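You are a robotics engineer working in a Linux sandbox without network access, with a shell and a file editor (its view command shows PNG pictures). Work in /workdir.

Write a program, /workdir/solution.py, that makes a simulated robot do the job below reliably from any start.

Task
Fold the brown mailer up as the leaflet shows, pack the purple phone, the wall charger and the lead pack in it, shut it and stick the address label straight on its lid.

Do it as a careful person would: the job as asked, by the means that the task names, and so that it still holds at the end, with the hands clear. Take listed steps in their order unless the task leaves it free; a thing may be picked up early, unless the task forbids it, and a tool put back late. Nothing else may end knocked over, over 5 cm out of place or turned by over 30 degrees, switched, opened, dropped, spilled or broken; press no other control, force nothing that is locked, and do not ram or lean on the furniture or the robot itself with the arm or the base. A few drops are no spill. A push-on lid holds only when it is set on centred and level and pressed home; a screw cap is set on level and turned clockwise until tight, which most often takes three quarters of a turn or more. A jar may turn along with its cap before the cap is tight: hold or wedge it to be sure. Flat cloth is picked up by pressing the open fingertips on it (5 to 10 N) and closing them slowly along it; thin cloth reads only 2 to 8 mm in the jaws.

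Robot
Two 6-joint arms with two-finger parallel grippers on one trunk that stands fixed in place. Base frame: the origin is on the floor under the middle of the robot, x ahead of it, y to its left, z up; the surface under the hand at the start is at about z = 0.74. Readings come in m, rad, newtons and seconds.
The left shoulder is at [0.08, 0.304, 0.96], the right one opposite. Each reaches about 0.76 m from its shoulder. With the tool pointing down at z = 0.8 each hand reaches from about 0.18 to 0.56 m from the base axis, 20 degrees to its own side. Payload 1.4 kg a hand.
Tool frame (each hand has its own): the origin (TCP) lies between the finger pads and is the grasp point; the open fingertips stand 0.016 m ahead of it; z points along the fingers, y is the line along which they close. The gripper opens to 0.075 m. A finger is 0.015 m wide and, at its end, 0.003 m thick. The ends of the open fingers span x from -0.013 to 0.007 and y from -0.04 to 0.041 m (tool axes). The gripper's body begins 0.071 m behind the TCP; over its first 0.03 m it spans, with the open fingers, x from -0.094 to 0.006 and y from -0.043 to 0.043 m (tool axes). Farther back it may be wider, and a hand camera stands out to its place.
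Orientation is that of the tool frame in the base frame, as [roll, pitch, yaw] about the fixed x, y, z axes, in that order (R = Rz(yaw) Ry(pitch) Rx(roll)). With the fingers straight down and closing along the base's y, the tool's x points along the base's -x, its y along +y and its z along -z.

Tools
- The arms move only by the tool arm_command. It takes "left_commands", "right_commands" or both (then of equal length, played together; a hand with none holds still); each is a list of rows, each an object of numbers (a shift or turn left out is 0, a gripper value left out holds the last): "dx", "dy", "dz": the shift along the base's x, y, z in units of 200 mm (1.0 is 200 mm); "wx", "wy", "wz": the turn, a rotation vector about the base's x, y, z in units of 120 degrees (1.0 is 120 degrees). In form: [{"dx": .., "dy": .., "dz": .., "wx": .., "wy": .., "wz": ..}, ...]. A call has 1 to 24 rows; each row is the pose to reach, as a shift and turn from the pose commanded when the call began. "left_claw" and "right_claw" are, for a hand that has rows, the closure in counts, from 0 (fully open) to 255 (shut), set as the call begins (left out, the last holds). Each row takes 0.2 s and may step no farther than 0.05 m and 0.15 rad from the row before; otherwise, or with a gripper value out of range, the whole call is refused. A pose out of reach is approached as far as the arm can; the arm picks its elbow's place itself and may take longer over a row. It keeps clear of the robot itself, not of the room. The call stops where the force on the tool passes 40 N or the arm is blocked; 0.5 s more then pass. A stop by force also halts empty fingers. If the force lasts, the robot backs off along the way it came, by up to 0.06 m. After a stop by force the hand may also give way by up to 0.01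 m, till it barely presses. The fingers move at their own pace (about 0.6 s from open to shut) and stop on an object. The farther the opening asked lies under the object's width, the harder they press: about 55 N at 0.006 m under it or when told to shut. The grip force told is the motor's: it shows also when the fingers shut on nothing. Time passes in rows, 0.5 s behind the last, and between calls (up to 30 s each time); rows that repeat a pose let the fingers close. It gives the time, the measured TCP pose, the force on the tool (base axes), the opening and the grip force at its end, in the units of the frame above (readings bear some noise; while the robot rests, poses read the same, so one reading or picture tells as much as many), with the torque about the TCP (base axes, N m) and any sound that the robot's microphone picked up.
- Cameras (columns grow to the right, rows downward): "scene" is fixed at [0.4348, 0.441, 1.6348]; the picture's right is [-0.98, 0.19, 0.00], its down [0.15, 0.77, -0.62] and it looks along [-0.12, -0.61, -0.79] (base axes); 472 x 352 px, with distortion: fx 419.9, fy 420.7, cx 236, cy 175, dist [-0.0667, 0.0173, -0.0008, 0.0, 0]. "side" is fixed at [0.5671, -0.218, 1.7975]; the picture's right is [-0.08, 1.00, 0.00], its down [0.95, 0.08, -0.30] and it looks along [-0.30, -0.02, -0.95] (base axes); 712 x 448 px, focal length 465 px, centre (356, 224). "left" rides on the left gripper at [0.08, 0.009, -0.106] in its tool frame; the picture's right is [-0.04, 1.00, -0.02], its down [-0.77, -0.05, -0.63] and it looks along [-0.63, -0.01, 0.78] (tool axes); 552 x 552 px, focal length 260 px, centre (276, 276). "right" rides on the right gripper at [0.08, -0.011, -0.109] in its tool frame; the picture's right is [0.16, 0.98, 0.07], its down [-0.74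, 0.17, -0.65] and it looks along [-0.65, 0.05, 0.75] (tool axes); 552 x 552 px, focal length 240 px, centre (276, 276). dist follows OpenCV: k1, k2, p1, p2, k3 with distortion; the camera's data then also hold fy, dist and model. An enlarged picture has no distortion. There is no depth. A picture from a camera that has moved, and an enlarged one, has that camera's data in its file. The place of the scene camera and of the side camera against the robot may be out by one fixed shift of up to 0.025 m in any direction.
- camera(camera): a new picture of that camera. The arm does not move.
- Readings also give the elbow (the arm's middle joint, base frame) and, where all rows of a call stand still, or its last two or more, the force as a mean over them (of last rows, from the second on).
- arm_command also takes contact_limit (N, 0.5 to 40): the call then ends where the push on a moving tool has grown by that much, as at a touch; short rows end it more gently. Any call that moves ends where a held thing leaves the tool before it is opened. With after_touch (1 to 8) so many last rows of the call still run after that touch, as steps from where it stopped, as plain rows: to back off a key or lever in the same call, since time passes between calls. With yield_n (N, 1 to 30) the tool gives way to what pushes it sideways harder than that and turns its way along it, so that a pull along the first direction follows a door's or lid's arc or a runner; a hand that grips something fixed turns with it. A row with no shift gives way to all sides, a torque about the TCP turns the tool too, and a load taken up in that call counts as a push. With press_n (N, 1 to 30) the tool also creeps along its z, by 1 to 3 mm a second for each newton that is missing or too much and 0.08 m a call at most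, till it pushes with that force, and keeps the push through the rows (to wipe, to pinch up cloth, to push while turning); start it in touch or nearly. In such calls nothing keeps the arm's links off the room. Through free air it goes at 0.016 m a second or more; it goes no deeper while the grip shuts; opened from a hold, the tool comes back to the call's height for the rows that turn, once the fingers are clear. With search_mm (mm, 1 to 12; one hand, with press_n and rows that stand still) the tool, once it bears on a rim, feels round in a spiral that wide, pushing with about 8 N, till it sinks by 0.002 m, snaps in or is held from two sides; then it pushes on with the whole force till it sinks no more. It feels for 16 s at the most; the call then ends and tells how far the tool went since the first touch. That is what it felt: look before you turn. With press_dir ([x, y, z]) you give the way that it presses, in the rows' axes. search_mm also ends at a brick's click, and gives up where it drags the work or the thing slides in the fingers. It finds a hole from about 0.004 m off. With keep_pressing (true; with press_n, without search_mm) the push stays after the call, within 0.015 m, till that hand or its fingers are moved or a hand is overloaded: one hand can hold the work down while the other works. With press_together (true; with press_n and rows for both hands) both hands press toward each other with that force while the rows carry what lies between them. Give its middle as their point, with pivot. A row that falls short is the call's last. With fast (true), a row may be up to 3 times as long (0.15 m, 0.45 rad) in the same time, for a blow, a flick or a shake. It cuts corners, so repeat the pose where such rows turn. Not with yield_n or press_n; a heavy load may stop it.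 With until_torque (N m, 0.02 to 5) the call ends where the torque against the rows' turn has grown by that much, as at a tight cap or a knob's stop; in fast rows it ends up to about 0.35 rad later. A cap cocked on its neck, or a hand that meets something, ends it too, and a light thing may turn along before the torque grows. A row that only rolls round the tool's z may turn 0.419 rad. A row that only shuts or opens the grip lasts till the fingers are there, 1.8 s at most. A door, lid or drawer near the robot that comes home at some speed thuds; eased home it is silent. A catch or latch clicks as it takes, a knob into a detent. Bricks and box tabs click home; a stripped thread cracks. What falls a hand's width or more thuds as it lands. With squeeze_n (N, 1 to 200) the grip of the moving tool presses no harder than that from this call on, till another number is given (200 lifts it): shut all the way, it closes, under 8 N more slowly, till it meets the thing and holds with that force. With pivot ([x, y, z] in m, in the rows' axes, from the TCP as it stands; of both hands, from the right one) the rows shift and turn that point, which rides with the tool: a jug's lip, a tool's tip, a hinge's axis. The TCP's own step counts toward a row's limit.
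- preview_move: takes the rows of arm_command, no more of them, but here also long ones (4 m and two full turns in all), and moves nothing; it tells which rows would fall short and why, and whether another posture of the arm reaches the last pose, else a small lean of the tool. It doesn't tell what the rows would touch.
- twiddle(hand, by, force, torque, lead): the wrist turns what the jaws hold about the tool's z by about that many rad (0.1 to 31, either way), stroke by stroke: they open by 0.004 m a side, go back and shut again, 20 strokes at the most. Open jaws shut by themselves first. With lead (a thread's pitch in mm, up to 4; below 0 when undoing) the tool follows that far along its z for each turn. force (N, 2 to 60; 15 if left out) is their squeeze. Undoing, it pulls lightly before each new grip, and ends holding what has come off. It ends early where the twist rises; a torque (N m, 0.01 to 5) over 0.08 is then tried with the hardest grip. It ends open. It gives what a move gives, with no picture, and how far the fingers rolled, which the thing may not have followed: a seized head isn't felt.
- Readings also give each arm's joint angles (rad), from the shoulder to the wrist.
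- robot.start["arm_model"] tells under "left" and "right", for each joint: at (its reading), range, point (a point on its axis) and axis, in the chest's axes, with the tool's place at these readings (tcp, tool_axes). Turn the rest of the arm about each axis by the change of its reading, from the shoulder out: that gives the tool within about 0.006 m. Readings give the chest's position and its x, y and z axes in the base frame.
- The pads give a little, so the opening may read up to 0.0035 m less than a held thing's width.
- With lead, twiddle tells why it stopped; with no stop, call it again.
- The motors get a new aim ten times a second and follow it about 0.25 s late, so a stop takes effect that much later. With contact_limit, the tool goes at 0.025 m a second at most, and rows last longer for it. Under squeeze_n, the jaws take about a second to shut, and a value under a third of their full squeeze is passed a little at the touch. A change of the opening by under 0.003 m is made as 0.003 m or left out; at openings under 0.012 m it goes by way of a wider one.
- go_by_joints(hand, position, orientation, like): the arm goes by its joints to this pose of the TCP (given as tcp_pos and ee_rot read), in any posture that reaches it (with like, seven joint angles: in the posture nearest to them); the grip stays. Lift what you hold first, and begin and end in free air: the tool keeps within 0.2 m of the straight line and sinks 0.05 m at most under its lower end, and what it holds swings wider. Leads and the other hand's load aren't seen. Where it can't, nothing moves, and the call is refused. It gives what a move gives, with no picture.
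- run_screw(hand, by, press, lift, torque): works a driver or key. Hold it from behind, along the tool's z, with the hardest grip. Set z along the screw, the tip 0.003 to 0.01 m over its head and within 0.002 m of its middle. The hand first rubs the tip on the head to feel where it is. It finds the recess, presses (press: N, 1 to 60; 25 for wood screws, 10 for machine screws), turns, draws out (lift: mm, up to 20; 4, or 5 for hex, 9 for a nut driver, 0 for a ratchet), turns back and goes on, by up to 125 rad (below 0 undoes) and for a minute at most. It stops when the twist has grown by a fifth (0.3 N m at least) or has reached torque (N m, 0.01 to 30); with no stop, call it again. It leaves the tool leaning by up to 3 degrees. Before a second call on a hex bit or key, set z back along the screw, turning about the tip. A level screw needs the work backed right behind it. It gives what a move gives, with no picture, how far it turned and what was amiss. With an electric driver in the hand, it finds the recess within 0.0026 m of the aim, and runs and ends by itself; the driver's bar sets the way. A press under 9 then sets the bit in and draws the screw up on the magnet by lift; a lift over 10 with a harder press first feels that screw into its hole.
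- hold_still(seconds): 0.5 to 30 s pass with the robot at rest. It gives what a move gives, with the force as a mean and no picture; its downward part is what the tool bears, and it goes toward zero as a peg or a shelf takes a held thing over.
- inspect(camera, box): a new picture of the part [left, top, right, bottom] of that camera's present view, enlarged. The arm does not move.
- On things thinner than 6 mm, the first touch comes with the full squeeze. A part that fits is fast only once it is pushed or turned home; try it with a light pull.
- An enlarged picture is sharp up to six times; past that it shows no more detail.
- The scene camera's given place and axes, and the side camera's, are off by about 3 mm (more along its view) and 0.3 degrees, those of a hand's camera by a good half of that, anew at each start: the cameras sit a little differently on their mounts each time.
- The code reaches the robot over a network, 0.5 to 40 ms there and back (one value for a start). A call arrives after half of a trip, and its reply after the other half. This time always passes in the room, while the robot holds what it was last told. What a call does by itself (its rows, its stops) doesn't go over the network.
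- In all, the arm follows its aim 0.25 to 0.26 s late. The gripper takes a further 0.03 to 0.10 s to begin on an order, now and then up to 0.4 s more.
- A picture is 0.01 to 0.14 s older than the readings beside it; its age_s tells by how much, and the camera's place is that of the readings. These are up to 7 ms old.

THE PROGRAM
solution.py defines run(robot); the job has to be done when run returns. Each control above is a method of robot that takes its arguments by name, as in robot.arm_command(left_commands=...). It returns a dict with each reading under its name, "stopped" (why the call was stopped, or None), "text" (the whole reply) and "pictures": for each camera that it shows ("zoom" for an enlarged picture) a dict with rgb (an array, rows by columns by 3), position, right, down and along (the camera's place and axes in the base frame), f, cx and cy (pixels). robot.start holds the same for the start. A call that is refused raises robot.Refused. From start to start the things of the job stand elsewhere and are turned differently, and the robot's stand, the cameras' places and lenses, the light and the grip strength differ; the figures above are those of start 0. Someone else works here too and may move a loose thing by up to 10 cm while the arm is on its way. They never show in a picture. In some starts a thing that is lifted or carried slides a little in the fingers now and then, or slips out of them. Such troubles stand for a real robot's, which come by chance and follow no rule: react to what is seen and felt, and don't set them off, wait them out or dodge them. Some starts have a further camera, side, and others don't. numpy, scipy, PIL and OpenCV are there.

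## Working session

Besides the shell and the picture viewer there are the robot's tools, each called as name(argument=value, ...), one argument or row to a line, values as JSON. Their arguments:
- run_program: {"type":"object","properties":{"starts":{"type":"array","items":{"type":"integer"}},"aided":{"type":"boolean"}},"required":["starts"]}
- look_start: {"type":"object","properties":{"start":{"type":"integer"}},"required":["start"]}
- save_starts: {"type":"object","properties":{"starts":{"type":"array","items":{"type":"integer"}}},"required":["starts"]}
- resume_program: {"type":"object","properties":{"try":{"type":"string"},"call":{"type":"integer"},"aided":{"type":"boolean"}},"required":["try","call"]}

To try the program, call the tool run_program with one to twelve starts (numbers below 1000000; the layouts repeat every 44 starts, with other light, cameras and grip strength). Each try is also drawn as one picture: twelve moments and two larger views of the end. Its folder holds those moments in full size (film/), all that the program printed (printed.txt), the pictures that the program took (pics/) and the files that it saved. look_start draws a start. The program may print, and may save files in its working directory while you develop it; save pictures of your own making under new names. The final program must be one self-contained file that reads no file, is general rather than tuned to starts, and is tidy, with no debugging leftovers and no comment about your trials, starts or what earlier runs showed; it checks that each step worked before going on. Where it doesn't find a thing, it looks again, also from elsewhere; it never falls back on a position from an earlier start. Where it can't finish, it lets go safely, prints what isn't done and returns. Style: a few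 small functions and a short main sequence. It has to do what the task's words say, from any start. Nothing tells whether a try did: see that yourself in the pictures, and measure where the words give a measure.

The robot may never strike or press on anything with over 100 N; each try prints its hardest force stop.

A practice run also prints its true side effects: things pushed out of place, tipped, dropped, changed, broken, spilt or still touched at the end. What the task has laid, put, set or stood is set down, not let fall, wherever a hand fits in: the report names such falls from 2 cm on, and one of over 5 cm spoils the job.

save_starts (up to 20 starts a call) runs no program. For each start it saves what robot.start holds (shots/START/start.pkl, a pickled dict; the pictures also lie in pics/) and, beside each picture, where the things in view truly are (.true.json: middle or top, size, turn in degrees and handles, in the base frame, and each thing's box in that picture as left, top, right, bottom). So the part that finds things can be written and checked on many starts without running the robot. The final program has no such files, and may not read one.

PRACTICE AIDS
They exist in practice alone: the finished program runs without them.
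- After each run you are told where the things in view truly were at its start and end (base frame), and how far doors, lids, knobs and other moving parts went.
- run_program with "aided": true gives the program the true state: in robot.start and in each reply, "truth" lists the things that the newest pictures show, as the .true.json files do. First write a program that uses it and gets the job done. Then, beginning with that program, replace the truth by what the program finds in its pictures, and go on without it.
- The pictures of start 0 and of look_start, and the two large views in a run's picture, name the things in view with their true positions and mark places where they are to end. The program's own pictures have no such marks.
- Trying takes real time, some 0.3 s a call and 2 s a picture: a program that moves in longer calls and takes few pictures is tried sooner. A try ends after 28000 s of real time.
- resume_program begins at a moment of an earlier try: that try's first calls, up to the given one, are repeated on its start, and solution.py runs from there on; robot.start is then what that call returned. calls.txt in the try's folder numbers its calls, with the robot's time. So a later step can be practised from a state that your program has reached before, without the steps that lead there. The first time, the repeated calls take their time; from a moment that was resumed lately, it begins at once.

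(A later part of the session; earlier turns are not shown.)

```bash
cd /workdir && cat src/90_things.py src/8_planning.py
```

```text
# ---------------------------------------------------------------- moving the things to pack

HOVER = shift(z=35)
UPRIGHT, ANY_LEAN = (0, 10, 20), (0, -10, 10, -20, 20, 30, 38)


def azimuth(v):
    return np.degrees(np.arctan2(v[1], v[0]))


def reaches(bench, arm, pose, least=2):
    return all(bench.ease(arm, rise @ pose, 75) > least for rise in (HOVER, np.eye(4)))


def grasps(bench, name, leans):
    """Ways to take a thing: the arm, its lean, and the thing's pose once the fingers have squared it."""
    ways = {}
    for angle, lean, arm in product((0, 180, 18, -18, 162, 198), leans, bench.arms):
        pose = bench.items[name] @ turn(UP, angle)
        if (arm, lean) not in ways and reaches(bench, arm, pose @ grasp(lean)):
            ways[arm, lean] = arm, lean, pose
    return list(ways.values())


def has_stayed(bench, name):
    """Looks at a thing from close by; if it is gone from there, seeks it anew."""
    before = bench.items[name]
    views = bench.cameras.views(block(before, 340, 340, 0))
    if not spot_item(bench, views, name, before, (340, 340), 2):
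        find_items(bench)
    bench.items[name] = min((bench.items[name] @ turn(UP, a) for a in (0, 180)), key=lambda pose: apart(before, pose))
    return apart(before, bench.items[name], 40) < 8


def carry(bench, name, arm, lean, pose, place, rise=HOVER):
    """Takes a thing and sets it down at a place; returns whether it got there."""
    width, angle = ITEMS[name][2], inv(bench.items[name]) @ pose
    bench.stand_by(bench.arm(-arm.side), **ASIDE)
    bench.go(arm, HOVER @ pose @ grasp(lean), 75)
    if not has_stayed(bench, name):
        return False
    hold = bench.items.pop(name) @ angle @ grasp(lean)
    bench.move({arm: [hold]})
    bench.grip(0, arm, settle=8, squeeze_n=9)
    arm.load = np.insert(block(inv(grasp(lean)), ITEMS[name][1] - 16, width - 16, 0, step=32), 3, 9, 1)
    bench.move({arm: [HOVER @ hold]}, settle=0)
    if arm.gap > width - 10:
        bench.go(arm, rise @ place @ grasp(lean))
        bench.move({arm: [shift(z=6) @ place @ grasp(lean), (place @ grasp(lean), down(2))]})
    arrived, arm.load = arm.gap > width - 10, NO_LOAD
    bench.grip(arm.gap + 14, arm, squeeze_n=200)
    bench.move({arm: [rise @ arm.goal]}, settle=0)
    bench.items[name] = place
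    if not arrived:
        find_items(bench)
    return arrived


def rake(bench, name):
    """Pulls a thing that is too far to take toward an arm, with the fingertips over its far edge."""
    def stroke(arm, angle, lean):
        pose = bench.items[name] @ turn(UP, angle)
        edge = apply(pose, (-ITEMS[name][2 if angle % 180 else 1] / 2 - 14, 0, 0))
        toward = azimuth(arm.points[0] - edge)
        start = hand(edge, toward + 90 * arm.side, lean, toward)
        return start, min(bench.ease(arm, start, 0, 2), 3) + 20 * cos(toward - yaw(pose)) - lean / 10, pose[:3, 0]

    way = max(product(bench.arms, (0, 90, 180, 270), (30, 40, 50, 58)), key=lambda way: stroke(*way)[1])
    bench.stand_by(bench.arm(-way[0].side), **ASIDE)
    bench.go(way[0], HOVER @ stroke(*way)[0], 0)
    if has_stayed(bench, name):
        start, _, direction = stroke(*way)
        end = shift(*110 * direction) @ start
        bench.move({way[0]: [(start, down(2)), (end, down(2)), HOVER @ end]}, speed=50)
        bench.items[name] = shift(*95 * direction) @ bench.items[name]
        has_stayed(bench, name)


def free_places(bench, name, needed):
    """Places on the mat for a thing, the roomiest and nearest first."""
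    outline = block(np.eye(4), *ITEMS[name][1:3], 0, step=20)
    spots = cells_about(bench.mat @ shift(z=8), *MAT, 14).reshape(-1, 3)
    taken = cKDTree(np.vstack([needed, bench.fixtures.data, *bench.item_points(but=name)]))
    turns = [turn(UP, yaw(bench.mat) + angle) for angle in range(0, 360, 30)]
    places = np.array([shift(*spot) @ turns for spot in spots[taken.query(spots)[0] > 25]]).reshape(-1, 4, 4)
    points = np.array([apply(place, outline) for place in places])
    room = np.minimum(taken.query(points, distance_upper_bound=30)[0], bench.inside_mat(points) + 18).min(1)
    ways = norm(places[:, :3, 3] - bench.items[name][:3, 3], axis=1)
    return [places[i] for i in np.argsort(ways / 50 - np.minimum(room, 30)) if room[i] > 12]


def middle_places(bench, name):
    """Places at which a thing can pass from one hand to the other."""
    places = [shift(x, 0, bench.table + 9) @ turn(UP, angle) for x in (370, 310, 430) for angle in (90, -90)]
    return [place for place in places
            if all(distance(block(place, *ITEMS[name][1:]), other).min() > 20 for other in bench.item_points(but=name))]


def in_the_way(bench, name, needed):
    return distance(block(bench.items[name], *ITEMS[name][1:]), needed).min() < 9


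def park(bench, name, needed, leans=()):
    """Gets a thing clear of the points that the work needs, and to where it can be taken with one of the leans."""
    for _ in range(8):
        if not in_the_way(bench, name, needed) and (not leans or grasps(bench, name, leans)):
            return
        ways = grasps(bench, name, ANY_LEAN)
        if not ways:
            rake(bench, name)
            continue
        move = next(((arm, lean, pose, place) for place in free_places(bench, name, needed) + middle_places(bench, name)
                     for arm, lean, pose in ways if reaches(bench, arm, place @ grasp(lean), 6)
                     and (not leans or any(reaches(bench, arm, place @ grasp(later), 10) for later in leans))), None)
        require(move, f"there is no room to put the {name} aside")
        carry(bench, name, *move)
    raise Trouble(f"the {name} could not be put aside")


def pack(bench):
    """Stacks the things in the middle of the mailer."""
    for name in [name for name in ITEMS if name not in bench.packed]:
        for _ in range(4):
            park(bench, name, block(bench.box.pose @ shift(y=30), 300, 290, 0), UPRIGHT)
            bench.measure()
            height = 2 + sum(ITEMS[other][3] for other in bench.packed)
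            arm, lean, pose = grasps(bench, name, UPRIGHT)[0]
            if carry(bench, name, arm, lean, pose, bench.box.pose @ in_box(arm.side, height + 8), shift(z=90 - height)):
                bench.packed.append(name)
                del bench.items[name]
                break
        require(name in bench.packed, f"the {name} is not packed")


# ---------------------------------------------------------------- sliding the flat blank

HANDLES = np.vstack([grid(np.linspace(-190, 190, 7), (-30, 30), [0]).reshape(-1, 3),
                     grid((-60, 60), (-90, 90, 150, 200, 250), [0]).reshape(-1, 3)])


def fingertip(arm, point):
    """Shut fingers on a point, leaning toward the shoulder as far as the reach needs."""
    way = arm.points[0] - point
    return hand(point, azimuth(way) + 90 * arm.side, np.clip((norm(way[:2]) - 380) / 5, 0, 50), azimuth(way))


def slide_route(bench, goal):
    """Poses of the blank on its way to a goal; it is turned where there is room for that."""
    def through(*stops):
        return [between(a, b, t) @ inv(BLANK_MIDDLE) for a, b in zip(stops, stops[1:])
                for t in np.linspace(0, 1, int(apart(a, b) / 35) + 2)[1:]]

    def merit(route):
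        points = np.vstack([apply(pose, BLANK[::6]) for pose in route])
        return min(bench.fixtures.query(points, distance_upper_bound=20)[0].min(), 20) - len(route) / 2

    start, end = bench.box.pose @ BLANK_MIDDLE, goal @ BLANK_MIDDLE
    places = grid(range(290, 460, 30), range(-180, 181, 40), [bench.table]).reshape(-1, 3)
    detours = [through(start, frame(start[:3, :3], place), frame(end[:3, :3], place), end)
               for place in places[bench.inside_mat(places) > 110]]
    return [bench.box.pose] + max([through(start, end)] + detours, key=merit)


def slide_along(bench, route):
    """Presses both hands on the blank and takes it as far along a route as they can."""
    def count(arm, track):
        fine = (bench.inside_mat(point) > 10 and bench.ease(arm, fingertip(arm, point), 0, 7) > 5 for point in track)
        return next((i for i, good in enumerate(fine) if not good), len(track))

    tracks = np.stack([apply(pose, HANDLES) for pose in route], 1)
    gaps = tracks[:, None, :, 1] - tracks[:, :, 1]
    counts = np.minimum.outer(*([count(arm, track) for track in tracks] for arm in bench.arms))
    counts = np.minimum(counts, np.cumprod(gaps > 200, 2).sum(2))
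    balance = norm((HANDLES[:, None] + HANDLES) / 2 - (0, 50, 0), axis=2) + np.abs(gaps[..., 0] - 270)
    pair = np.unravel_index((counts - balance / 1000).argmax(), counts.shape)
    require(counts[pair] > 1, "the hands cannot slide the blank")
    poses = {arm: [fingertip(arm, point) for point in tracks[i, :counts[pair]]] for arm, i in zip(bench.arms, pair)}
    for arm in bench.arms:
        bench.go(arm, HOVER @ poses[arm][0], 1)
    bench.measure()
    if apart(bench.box.pose, route[0]) < 15:
        bench.move({arm: [shift(z=6) @ poses[arm][0], (poses[arm][0], down(7))] for arm in poses}, 50)
        bench.move({arm: [(b, down(7) + 2 * unit(offset(a, b)[:3])) for a, b in zip(stops, stops[1:])]
                    for arm, stops in poses.items()}, 50)
        bench.move({arm: [(shift(*offset(arm.pose, arm.goal)[:2]) @ arm.goal, down(7))] for arm in poses}, 40)
        bench.move({arm: [arm.pose, HOVER @ arm.pose] for arm in poses})
        bench.box.pose = route[counts[pair] - 1]
        bench.measure()


def bring_blank(bench):
    """Clears the way, then slides the blank to where its front wall is lifted."""
    goal, flaps = bench.spots["front lift"], block(np.eye(4), 470, 114, 0)
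    later = [apply(spot, BLANK if i < 3 else flaps) for i, spot in enumerate(list(bench.spots.values())[:5])]
    for attempt in range(10):
        route = slide_route(bench, goal)
        needed = np.vstack(later + [apply(pose, BLANK) for pose in route])[::3]
        for name in sorted(bench.items, key=lambda name: bench.items[name][0, 3]):
            park(bench, name, needed)
        here, there = (min(margins(bench, pose, *stages()["front lift"])) for pose in (bench.box.pose, goal))
        if apart(bench.box.pose, goal) < 45 and here > min(there, 8) - 2 * attempt:
            return
        slide_along(bench, route)
    raise Trouble("the blank could not be brought in front of the arms")


# ---------------------------------------------------------------- where to work

AMPLE = 15


def shape(**angles):
    return Mailer(np.eye(4), np.array([angles.get(panel, 0.0) for panel, _ in PARTS])).points()[::4]


def stages():
    """For each stage of the work, the mailer's shape and the hardest poses: side, pose, gap and force downward."""
    def side_wall(side):
        poses = [ear_sweep(side, end)[0][i] for end in (1, -1) for i in (0, 3, -1)]
        poses += [roller(side, (x, -5, z), 55) for x, z in ((250, 80), (240, 25), (195, 14))]
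        return [(side, pose, 0, 0) for pose in poses] + rolling(side) + [
            (side, under_flap(side, 68, 6, 2, 28, 66), 66, 0), (-side, front_hold(-side), 0, 12),
            (-side, front_hold(-side) @ back(50), 40, 0)]

    def rolling(side):
        return [(side, under_flap(side, 90, 52, 0, 0, 66), 66, 2), (side, roller(side, (88, 16, 10), -3, 0, 45), 10, 14)]

    flat, walled = shape(), shape(front=90, back=88, lid=-38)
    erect = shape(front=90, back=90, lid=-30, front_ear=90, back_ear=90, outer=90, top=90, inner=90)
    wings = [(side, pose, 50, 0) for side in (1, -1) for pose in (
        wing_hold(side, -20, 22) @ back(50), wing_hold(side, -20, 89), wing_fork(side, -17, 145, 22, -76, 56),
        wing_fork(side, -14, 80, 36, -70, 56), wing_fork(side, -12, 52, 18, -5, 17))]
    return {
        "front lift": (flat, [(1, edge_grip(-1, -4), 75, 16), (1, edge_grip(-1, 43), 60, 16)]),
        "front crease": (flat, [(1, front_twist(145), 7, 9), (1, front_twist(92), 0, 7)]),
        "back lift": (flat, [(-1, tipped(13) @ ear_hold(-1, 0, 20, -8) @ back(far), 60, 0) for far in (0, 60)]
                      + [(-1, ear_hold(-1, 90), 0, 4), (1, front_hold(1) @ back(50), 30, 0)]),
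        "back crease": (walled, [(-1, ear_hold(-1, wall, ear), 0, 8) for wall, ear in ((153, -30), (110, -5))]),
        "left side": (walled, side_wall(-1)),
        "left roll": (walled, rolling(-1) + [(1, ear_hold(1, 76, 0, 34) @ back(50), 45, 0), (1, ear_hold(1, 95, 0, 34), 0, 5),
                                             (1, front_hold(1) @ back(50), 30, 0)]),
        "right side": (walled, side_wall(1) + [(1, lid_push(-38), 0, 0)]),
        "packing": (erect, [(side, pose, 50, 0) for side in (1, -1) for pose in (
            in_box(side, 10) @ grasp(0), in_box(side, 90) @ grasp(0), front_hold(side), wing_hold(side, -20, 22))]),
        "lid": (erect, wings + [(1, tuck_hold(-20, 28), 50, 0), (1, tuck_hold(-30, 105), 0, 3), (1, tuck_hold(25, 50), 0, 3),
                                (1, tuck_fork(10, 64) @ back(35), 42, 0), (1, tuck_fork(69, 114), 42, 0), (-1, backstop(80), 0, 0), (-1, dab(-1, 30, 25, 63), 0, 5),
                                (1, label_hold(30, -60, 80, 30), 12, 0)])}


def margins(bench, spot, points, poses):
    """What each of the hands' poses has to spare with the mailer at a spot, and what the mailer itself has."""
    yield from (bench.ease(bench.arm(side), spot @ pose, *rest) for side, pose, *rest in poses)
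    yield bench.inside_mat(apply(spot, [(x, points[:, 1].min(), 0) for x in (0, 60)])).min()
    yield bench.fixtures.query(apply(spot, points))[0].min() - 8


def choose_spot(bench, near, stage):
    """The mailer's pose, near a given one, at which the hands' poses are easiest."""
    spots = grid(range(280, 450, 10), range(-160, 170, 20), range(-130, -45, 5)).reshape(-1, 3)
    costs = norm((spots - (*near[:2, 3], yaw(near))) * (1, 1, 3), axis=1) / 20
    best = (-np.inf, None)
    for cost, (x, y, angle) in zip(np.sort(costs), spots[costs.argsort()]):
        spot, least = shift(x, y, bench.table) @ turn(UP, angle), AMPLE
        if AMPLE - cost <= best[0]:
            break
        if all((least := min(least, margin)) - cost > best[0] for margin in margins(bench, spot, *stage)):
            best = least - cost, spot
    return best[1]


def plan_spots(bench):
    """The arms' reach is short, so the mailer is moved a little from stage to stage."""
    spot = middle = shift(385, 0, bench.table) @ turn(UP, -90)
    for name, stage in stages().items():
        spot = bench.spots[name] = choose_spot(bench, between(spot, middle, 0.5), stage)
```

```bash
cd /workdir && cat src/91_walls.py src/92_lid.py
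```

```text
# ---------------------------------------------------------------- front and back wall

def lift_front_edge(bench, tilt):
    """Wedges the front wall between the fingertips, crease to edge, and rolls it up off the table."""
    arm = bench.right
    bench.stand_by(bench.left)
    bench.approach({arm: edge_grip(40)}, 75)
    start = bench.box.angle("front")
    bench.work({arm: [edge_grip(8, tilt)]})
    bench.work({arm: [edge_grip(2, tilt), (edge_grip(0, tilt), down(15))]}, speed=20)
    first, last = (64, 60.7) if start < 4 else [58 * cos(start)] * 2
    bench.grip(first, arm)
    bench.work({arm: [(edge_grip(-1, tilt + 3), down(15))]}, speed=25, settle=0)
    bench.work({arm: [(edge_grip(-1, a), down(15)) for a in (9, 20, 30, 43)]}, speed=40, settle=14, gap=last)
    bench.grip(75, arm)
    bench.work({arm: [(edge_grip(-1, 30), down(8)), (edge_grip(-1, 15), down(8)), edge_grip(2), edge_grip(40)]})
    bench.measure(front=start + 15)


def scissor(angle, depth, slack=0):
    """Pose and gap of fingers that hold the slanting front wall between one's tip and the other's pad."""
    gap = depth * cos(angle) / sin(angle)
    return hand((50, gap / 2 - slack / 4 - 56 - 62 * cos(angle), 62 * sin(angle) - depth + 3), 0, 40, 0), gap + slack


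def crease_front_wall(bench):
    """Scissors the lifted wall upright, then folds it far over, for it springs back."""
    arm = bench.right
    bench.approach({arm: edge_grip(65)}, 75)
    start = bench.box.angle("front")
    depth = min(50 * sin(start) - 2, 22)
    pose, gap = scissor(start, depth, 20)
    bench.work({arm: [pose]}, gap=gap)
    for angle in np.geomspace(start, 90, 5):
        pose, gap = scissor(angle, depth)
        bench.work({arm: [(pose, down(min((angle - start) / 4, 6)))]}, speed=150, settle=0, gap=gap)
    bench.measure(front=90)
    require(bench.box.angle("front") > 60, "the front wall did not come up")
    bench.box.pose = bench.spots["front crease"]
    bench.work({arm: [(front_twist(a), down(7)) for a in (105, 125, 145)]})
    flattened = shift(z=-3) @ turned_like(front_twist(145), front_twist(163))
    bench.work({arm: [(flattened, down(9))]}, settle=2, gap=7)
    bench.move({arm: [(arm.goal, arm.force * UP)]}, settle=16)
    bench.work({arm: [(front_twist(145), down(6))]})
    bench.grip(0, arm)
    bench.work({arm: [(front_twist(125), down(4)), (front_twist(110), down(4)), front_twist(90)]})
    bench.release(arm)
    bench.measure(front=86)


def raise_front_wall(bench):
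    for tilt in (-1.2, -1.2, -2, -0.6, -1.6, -0.2, -2.7, -1.2, -1.2):
        if bench.box.angle("front") < 23:
            bring_blank(bench)
            lift_front_edge(bench, tilt)
    require(bench.box.angle("front") >= 23, "the front wall could not be lifted")
    if bench.box.angle("front") < 70:
        crease_front_wall(bench)
    require(bench.box.angle("front") >= 70, "the front wall does not stand")


def steer(bench, spot, *arms):
    """Slides the mailer to a spot with the hands that hold it."""
    for _ in range(2):
        if apart(bench.box.pose, bench.spots[spot]) > 12:
            motion = bench.spots[spot] @ inv(bench.box.pose)
            bench.move({arm: [(arm.goal, down(1.2)), (motion @ arm.goal, down(1.2))] for arm in arms}, 50, settle=2)
            bench.box.pose = bench.spots[spot]
            bench.measure()


def hold(bench, side, spot):
    """One hand pinches the front wall, takes the mailer to a spot and keeps it down there."""
    arm = bench.arm(side)
    if bench.holder is not arm:
        if bench.holder:
            bench.release(bench.holder)
        wall = front_hold(side, bench.box.angle("front"))
        bench.approach({arm: wall @ back(55)}, 40)
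        bench.work({arm: [wall]})
        bench.grip(0, arm)
        bench.holder = arm
    bench.box.pose = bench.spots[spot]
    bench.work({arm: [front_hold(side)]}, speed=50, settle=2)
    bench.work({arm: [(front_hold(side), down(12))]})
    bench.measure(front=87)


def raise_back_wall(bench):
    """Tips the blank up by its front wall, so that the left hand can take the back wall by its ear."""
    left, right = bench.arms
    if bench.box.angle("back") >= 68:
        return
    hold(bench, 1, "back lift")
    held = inv(bench.box.pose) @ right.goal
    ear = tipped(13) @ ear_hold(-1, 0, 20, -8)
    bench.go(left, bench.box.pose @ ear @ back(60), 60)
    bench.work({right: [tipped(4) @ held, tipped(13) @ held]})
    bench.work({left: [ear]})
    bench.grip(0, left)
    stops = ((10, 30, 25, 5), (5, 60, 18, 22), (0, 90, 0, 30))
    bench.work({right: [tipped(stop[0]) @ held for stop in stops],
                left: [(tipped(stop[0]) @ ear_hold(-1, *stop[1:]), down(4)) for stop in stops]}, speed=70)
    bench.release(right)
    bench.work({right: [shift(150, -30, 80) @ held]}, speed=150)
    bench.measure(back=88)
    require(bench.box.angle("back") > 60, "the back wall did not come up")
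    bench.box.pose = bench.spots["back crease"]
    bench.work({left: [(ear_hold(-1, *stop), down(8)) for stop in ((110, -5), (135, -18), (153, -30))]}, settle=18)
    bench.work({left: [(ear_hold(-1, 135, -20), down(7)), (ear_hold(-1, 110, -15), down(4)), ear_hold(-1, 86, -12)]})
    bench.measure(-1, back=85, back_ear=-12, wing=-10)
    steer(bench, "left side", left)
    bench.release(left)
    bench.measure()
    require(bench.box.angle("back") >= 68, "the back wall does not stand")


# ---------------------------------------------------------------- ears and side walls

def fold_ear(bench, side, panel):
    arm = bench.arm(side)
    there, away = ear_sweep(side, 1 if panel == "back_ear" else -1)
    for _ in range(3):
        if bench.box.angle(panel, side) >= 73:
            return
        bench.go(arm, bench.box.pose @ there[0], 1)
        bench.work({arm: there}, settle=18)
        bench.work({arm: away})
        bench.measure(side, **{panel: 85})
    require(bench.box.angle(panel, side) >= 73, f"a {arm.name} ear does not stay in")


def lean_lid_back(bench):
    """Gets the lid's wings out of the side wall's way."""
    if bench.box.angle("back") + bench.box.angle("lid") > 80:
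        bench.go(bench.right, bench.box.pose @ lid_push(30), 1)
        bench.work({bench.right: [lid_push(angle) for angle in (0, -20, -38)]}, settle=8)
        bench.work({bench.right: [lid_push(10)]})
        bench.measure(lid=-17)


def raise_side_wall(bench, side, pivot):
    """Tilts the mailer to get the fingers under its side flap, stands that up and bends its upper half inward."""
    arm, holder = bench.arm(side), bench.holder
    held = inv(bench.box.pose) @ holder.goal
    bench.go(arm, bench.box.pose @ roller(side, (250, -5, 60), 55), 1)
    bench.work({holder: [turn(Y_AXIS, -6.5 * side, (-pivot * side, 0, 0)) @ held]})
    bench.work({arm: [roller(side, (240, -5, 25), 55), roller(side, (195, -5, 14), 55)]})
    bench.work({holder: [(fold("front", -5) @ held, down(12))]})
    bench.work({arm: [under_flap(side, 28, 9, 5, 52), under_flap(side, 50, 7, 5, 35)]})
    bench.work({arm: [under_flap(side, 68, 6, 2, 28, 66), under_flap(side, 88, 8, 2, 25, 66)]}, speed=120, gap=66)
    bench.work({holder: [(fold("front", 4) @ held, down(12))],
                arm: [(under_flap(side, 90, *stop, 66), down(force))
                      for force, stop in enumerate([(14, 2, 22), (28, 1, 15), (38, 0, 8)])]})
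    bench.measure(side, outer=90, top=35, inner=35)
    require(bench.box.angle("outer", side) > 70, f"the {arm.name} side wall did not come up")


def hold_back_wall_upright(bench):
    """A leaning back wall would lift its ear into the way of the left inner wall."""
    right = bench.right
    steer(bench, "left roll", *bench.arms)
    bench.release(right)
    ear = ear_hold(1, bench.box.angle("back"), bench.box.angle("back_ear"), 34)
    bench.approach({right: ear @ back(50)}, 50)
    bench.work({right: [ear]})
    bench.grip(0, right)
    twist = 92
    for _ in range(3):
        upright = turned_like(ear_hold(1, twist, 0, 34), ear_hold(1, 90, 0, 34))
        bench.work({right: [(upright, down(5))]}, speed=30, settle=3)
        bench.measure(back=89)
        if 86 < bench.box.angle("back") < 92:
            break
        twist += np.clip(89 - bench.box.angle("back"), -6, 6)


def roll_in(bench, side):
    """Squeezes the inner wall down against the outer one, and presses on them till the tabs click into the base."""
    arm, clicks = bench.arm(side), bench.clicks
    for point, gap, lean, force, slant in (((72, 2, 46), 50, 0, 2, 37), ((77, 4, 37), 35, -3, 2, 39),
                                           ((80, 4, 25), 29, -5, 1.5, 41), ((86, 0, 23), 17, -5, 0, 41),
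                                           ((89, 0, 25), 8, -2, 0, 41)):
        bench.work({arm: [(roller(side, point, lean, 0, slant), down(force))]}, speed=30, settle=3, gap=gap)
    bench.release(arm, retreat=0)
    bench.work({arm: [roller(side, (88, 0, 90), 0)]})
    bench.measure(side, back=88, outer=90, top=90, inner=90)
    for force in (8, 14):
        if bench.clicks < clicks + 2:
            bench.work({arm: [roller(side, (88.4, 0, 72), 0)]}, settle=3, gap=1)
            bench.work({arm: [(roller(side, (88.4, 0, 65), 0), down(force))]}, speed=20, settle=2)
            bench.work({arm: [roller(side, (88.4, 0, 90), 0)]})
    require(bench.clicks > clicks, f"the {arm.name} side wall did not click in")
    bench.latched.append(side)


def fold_left_side(bench):
    if -1 not in bench.latched:
        hold(bench, 1, "left side")
        fold_ear(bench, -1, "back_ear")
        fold_ear(bench, -1, "front_ear")
        raise_side_wall(bench, -1, 219)
        hold_back_wall_upright(bench)
        roll_in(bench, -1)
        bench.release(bench.right)


def fold_right_side(bench):
    if 1 not in bench.latched:
        hold(bench, -1, "right side")
        lean_lid_back(bench)
        fold_ear(bench, 1, "back_ear")
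        fold_ear(bench, 1, "front_ear")
        raise_side_wall(bench, 1, 92)
        roll_in(bench, 1)
        hold(bench, -1, "packing")
        bench.release(bench.left)


# ---------------------------------------------------------------- the lid

def both(bench, pose, *stops):
    """The same route, mirrored, for both hands."""
    return {arm: [pose(arm.side, *stop) for stop in stops] for arm in bench.arms}


def twist_wings(bench):
    """Pinches both wings, takes the mailer to its last spot by them, and folds them half way."""
    box = bench.box
    holds = {arm: turned_like(wing_hold(arm.side, lid, max(wing, 22)), wing_hold(arm.side, lid, wing))
             for arm in bench.arms for lid, wing in [(box.lid(), box.angle("wing", arm.side))]}
    bench.approach({arm: pose @ back(50) for arm, pose in holds.items()}, 55)
    bench.work({arm: [pose] for arm, pose in holds.items()})
    bench.grip(0, *bench.arms)
    box.pose = bench.spots["lid"]
    bench.work(both(bench, wing_hold, (-20, 22), (-20, 45), (-20, 65), (-20, 89)), settle=12)
    bench.work(both(bench, wing_hold, (-18, 70), (-18, 50)))
    bench.release(*bench.arms, retreat=40)
    bench.measure(lid=-18, wing=47)


def squeeze_wings(bench):
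    """Pushes both wings inward and squeezes them nearly onto the lid, so that they spring back square."""
    bench.approach({arm: wing_fork(arm.side, -17, 165, 60, -55, 56) for arm in bench.arms}, 56)
    bench.work(both(bench, wing_fork, (-17, 145, 22, -76, 56)))
    for gap, force, stops in ((56, 1.3, [(-17, 120, 22, -76), (-15, 100, 30, -76), (-14, 80, 36, -70)]),
                              (56, 1.6, [(-14, 77, 36, -35), (-12, 74, 35, -8)]), (34, 1.6, [(-12, 65, 31, -6)]),
                              (26, 1, [(-12, 57, 24, -5)]), (13, 0, [(-12, 52, 14, -5)])):
        bench.work({arm: [(wing_fork(arm.side, *stop, gap), -arm.side * force * X_AXIS) for stop in stops]
                    for arm in bench.arms}, speed=40, settle=2 if force else 15, gap=gap)
    bench.work(both(bench, wing_fork, (-12, 70, 36, -10, 56), (-12, 120, 36, -15, 56)), speed=40, gap=56)
    bench.measure(wing=87)


def fold_wings(bench):
    def least():
        return min(bench.box.angle("wing", side) for side in (1, -1))

    for _ in range(4):
        if bench.box.angle("lid") > 60 or least() >= 86:
            return
        (twist_wings if least() < 38 else squeeze_wings)(bench)
    require(least() >= 83, "the lid's wings do not stay folded")


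def fold_tuck(bench):
    """Creases the tuck flap, and by it brings the lid forward."""
    arm, box = bench.right, bench.box
    if box.angle("lid") > 0 and box.angle("tuck") > 40:
        return
    flap = turned_like(tuck_hold(box.lid(), max(box.angle("tuck"), 8 - box.lid())), tuck_hold(box.lid(), box.angle("tuck")))
    bench.approach({bench.left: backstop(85, -150, 75), arm: flap @ back(50)}, 55)
    bench.work({arm: [flap]})
    bench.grip(0, arm)
    bench.work({arm: [(tuck_hold(-24, 65), down(3)), (tuck_hold(-30, 105), down(3))]}, settle=10)
    bench.work({arm: [(tuck_hold(*stop), down(3)) for stop in ((-15, 80), (5, 58), (25, 50))]}, settle=10)
    bench.work({arm: [tuck_hold(10, 55)]})
    bench.release(arm, retreat=45)
    bench.measure(lid=10, tuck=55)
    require(box.angle("lid") > 0 and box.angle("tuck") > 40, "the tuck flap is not folded")


def tuck_in(bench):
    """Steers the tuck flap in behind the front wall while the left hand backs the mailer."""
    left, right = bench.arms
    corner = tuck_fork(bench.box.lid() + 4, 64)
    bench.go(left, bench.box.pose @ backstop(85, -130, 75), 1)
    bench.approach({right: corner @ back(35)}, 42)
    bench.work({right: [corner, (tuck_fork(25, 70), down(1.5)), (tuck_fork(42, 80), down(1.5))]}, speed=40)
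    bench.measure(lid=42, tuck=75)
    bench.work({left: [backstop(80), backstop(63)]})
    for lid, tuck, force in ((48, 100, 1), (54, 116, 1.5), (69, 114, 1.5)):
        bench.work({left: [(backstop(61), -force * Y_AXIS)], right: [(tuck_fork(lid, tuck), force * Y_AXIS)]},
                   speed=30, settle=2)
    bench.work({left: [backstop(63)], right: [tuck_fork(72, 100, 14)]}, speed=30)
    bench.work({left: [backstop(80), backstop(85, -90, 75)],
                right: [shift(z=z) @ tuck_fork(72, 100, 16) for z in (20, 70)]})
    bench.measure(lid=80, tuck=98)


def shut_lid(bench):
    if bench.box.angle("lid") < 65:
        tuck_in(bench)
    for force in (3, 8):
        if 65 <= bench.box.angle("lid") and bench.box.angle("back") + bench.box.angle("lid") < 177:
            bench.approach({bench.right: dab(1, 0, -40, 110)}, 1)
            bench.work({bench.right: [dab(1, 0, -40, 85), (dab(1, 0, -40, 63), down(force))]}, speed=40, settle=3)
            bench.work({bench.right: [dab(1, 0, -40, 110)]})
            bench.measure(lid=90, tuck=90)
    require(bench.box.angle("back") + bench.box.angle("lid") >= 174, "the lid is not shut")


# ---------------------------------------------------------------- the label

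def take_label(bench):
    """Pinches the label's overhanging end and lifts it off the feeder; returns the hand's pose in the label's axes."""
    arm = bench.right
    holds = [turn(UP, swing, (0, -30, 0)) @ label_hold(0, -30, 2, elevation)
             for swing in (0, 20, -20, 40, -40, 60, -60, 80, -80) for elevation in (35, 45)]
    route = [shift(y=-45, z=13), shift(y=-25), np.eye(4), shift(z=48), shift(y=-20, z=88)]
    hold = next((pose for pose in holds if min(bench.ease(arm, bench.label @ stop @ pose, 28) for stop in route) > -5), None)
    require(hold is not None, "the label is out of reach")
    bench.go(arm, bench.label @ route[0] @ hold, 28)
    bench.move({arm: [bench.label @ stop @ hold for stop in route[1:3]]}, speed=40, settle=2)
    bench.grip(0, arm)
    bench.move({arm: [bench.label @ stop @ hold for stop in route[3:]]}, speed=40)
    return hold


def stick_label(bench):
    left, right = bench.arms
    hold = take_label(bench)
    stops = [shift(30, y, z) @ turn(X_AXIS, tilt, (0, -30, 0)) @ hold
             for y, z, tilt in ((15, 138, 3), (15, 103, 3), (6, 88, 5), (1, 74, 5))]
    bench.approach({right: stops[0]}, None)
    bench.work({right: stops[1:]}, speed=40)
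    bench.go(left, bench.box.pose @ dab(-1, 10, 25, 100), 1)
    bench.work({left: [dab(-1, 30, 25, 72), (dab(-1, 30, 25, 63), down(5))]}, speed=40, settle=4)
    bench.grip(12, right)
    bench.work({right: [shift(0, -31, 4) @ stops[-1]]}, speed=30)
    bench.work({right: [shift(90, -31, 50) @ stops[-1]], left: [dab(-1, 30, 25, 80)]})
    for x, y in ((30, -5), (15, -30), (45, -30), (45, 30), (15, 30)):
        bench.work({left: [dab(-1, x, y, 80), (dab(-1, x, y, 63), down(4))]}, speed=50, settle=2)
        bench.work({left: [dab(-1, x, y, 80)]}, settle=0)
    bench.stand_by()
```

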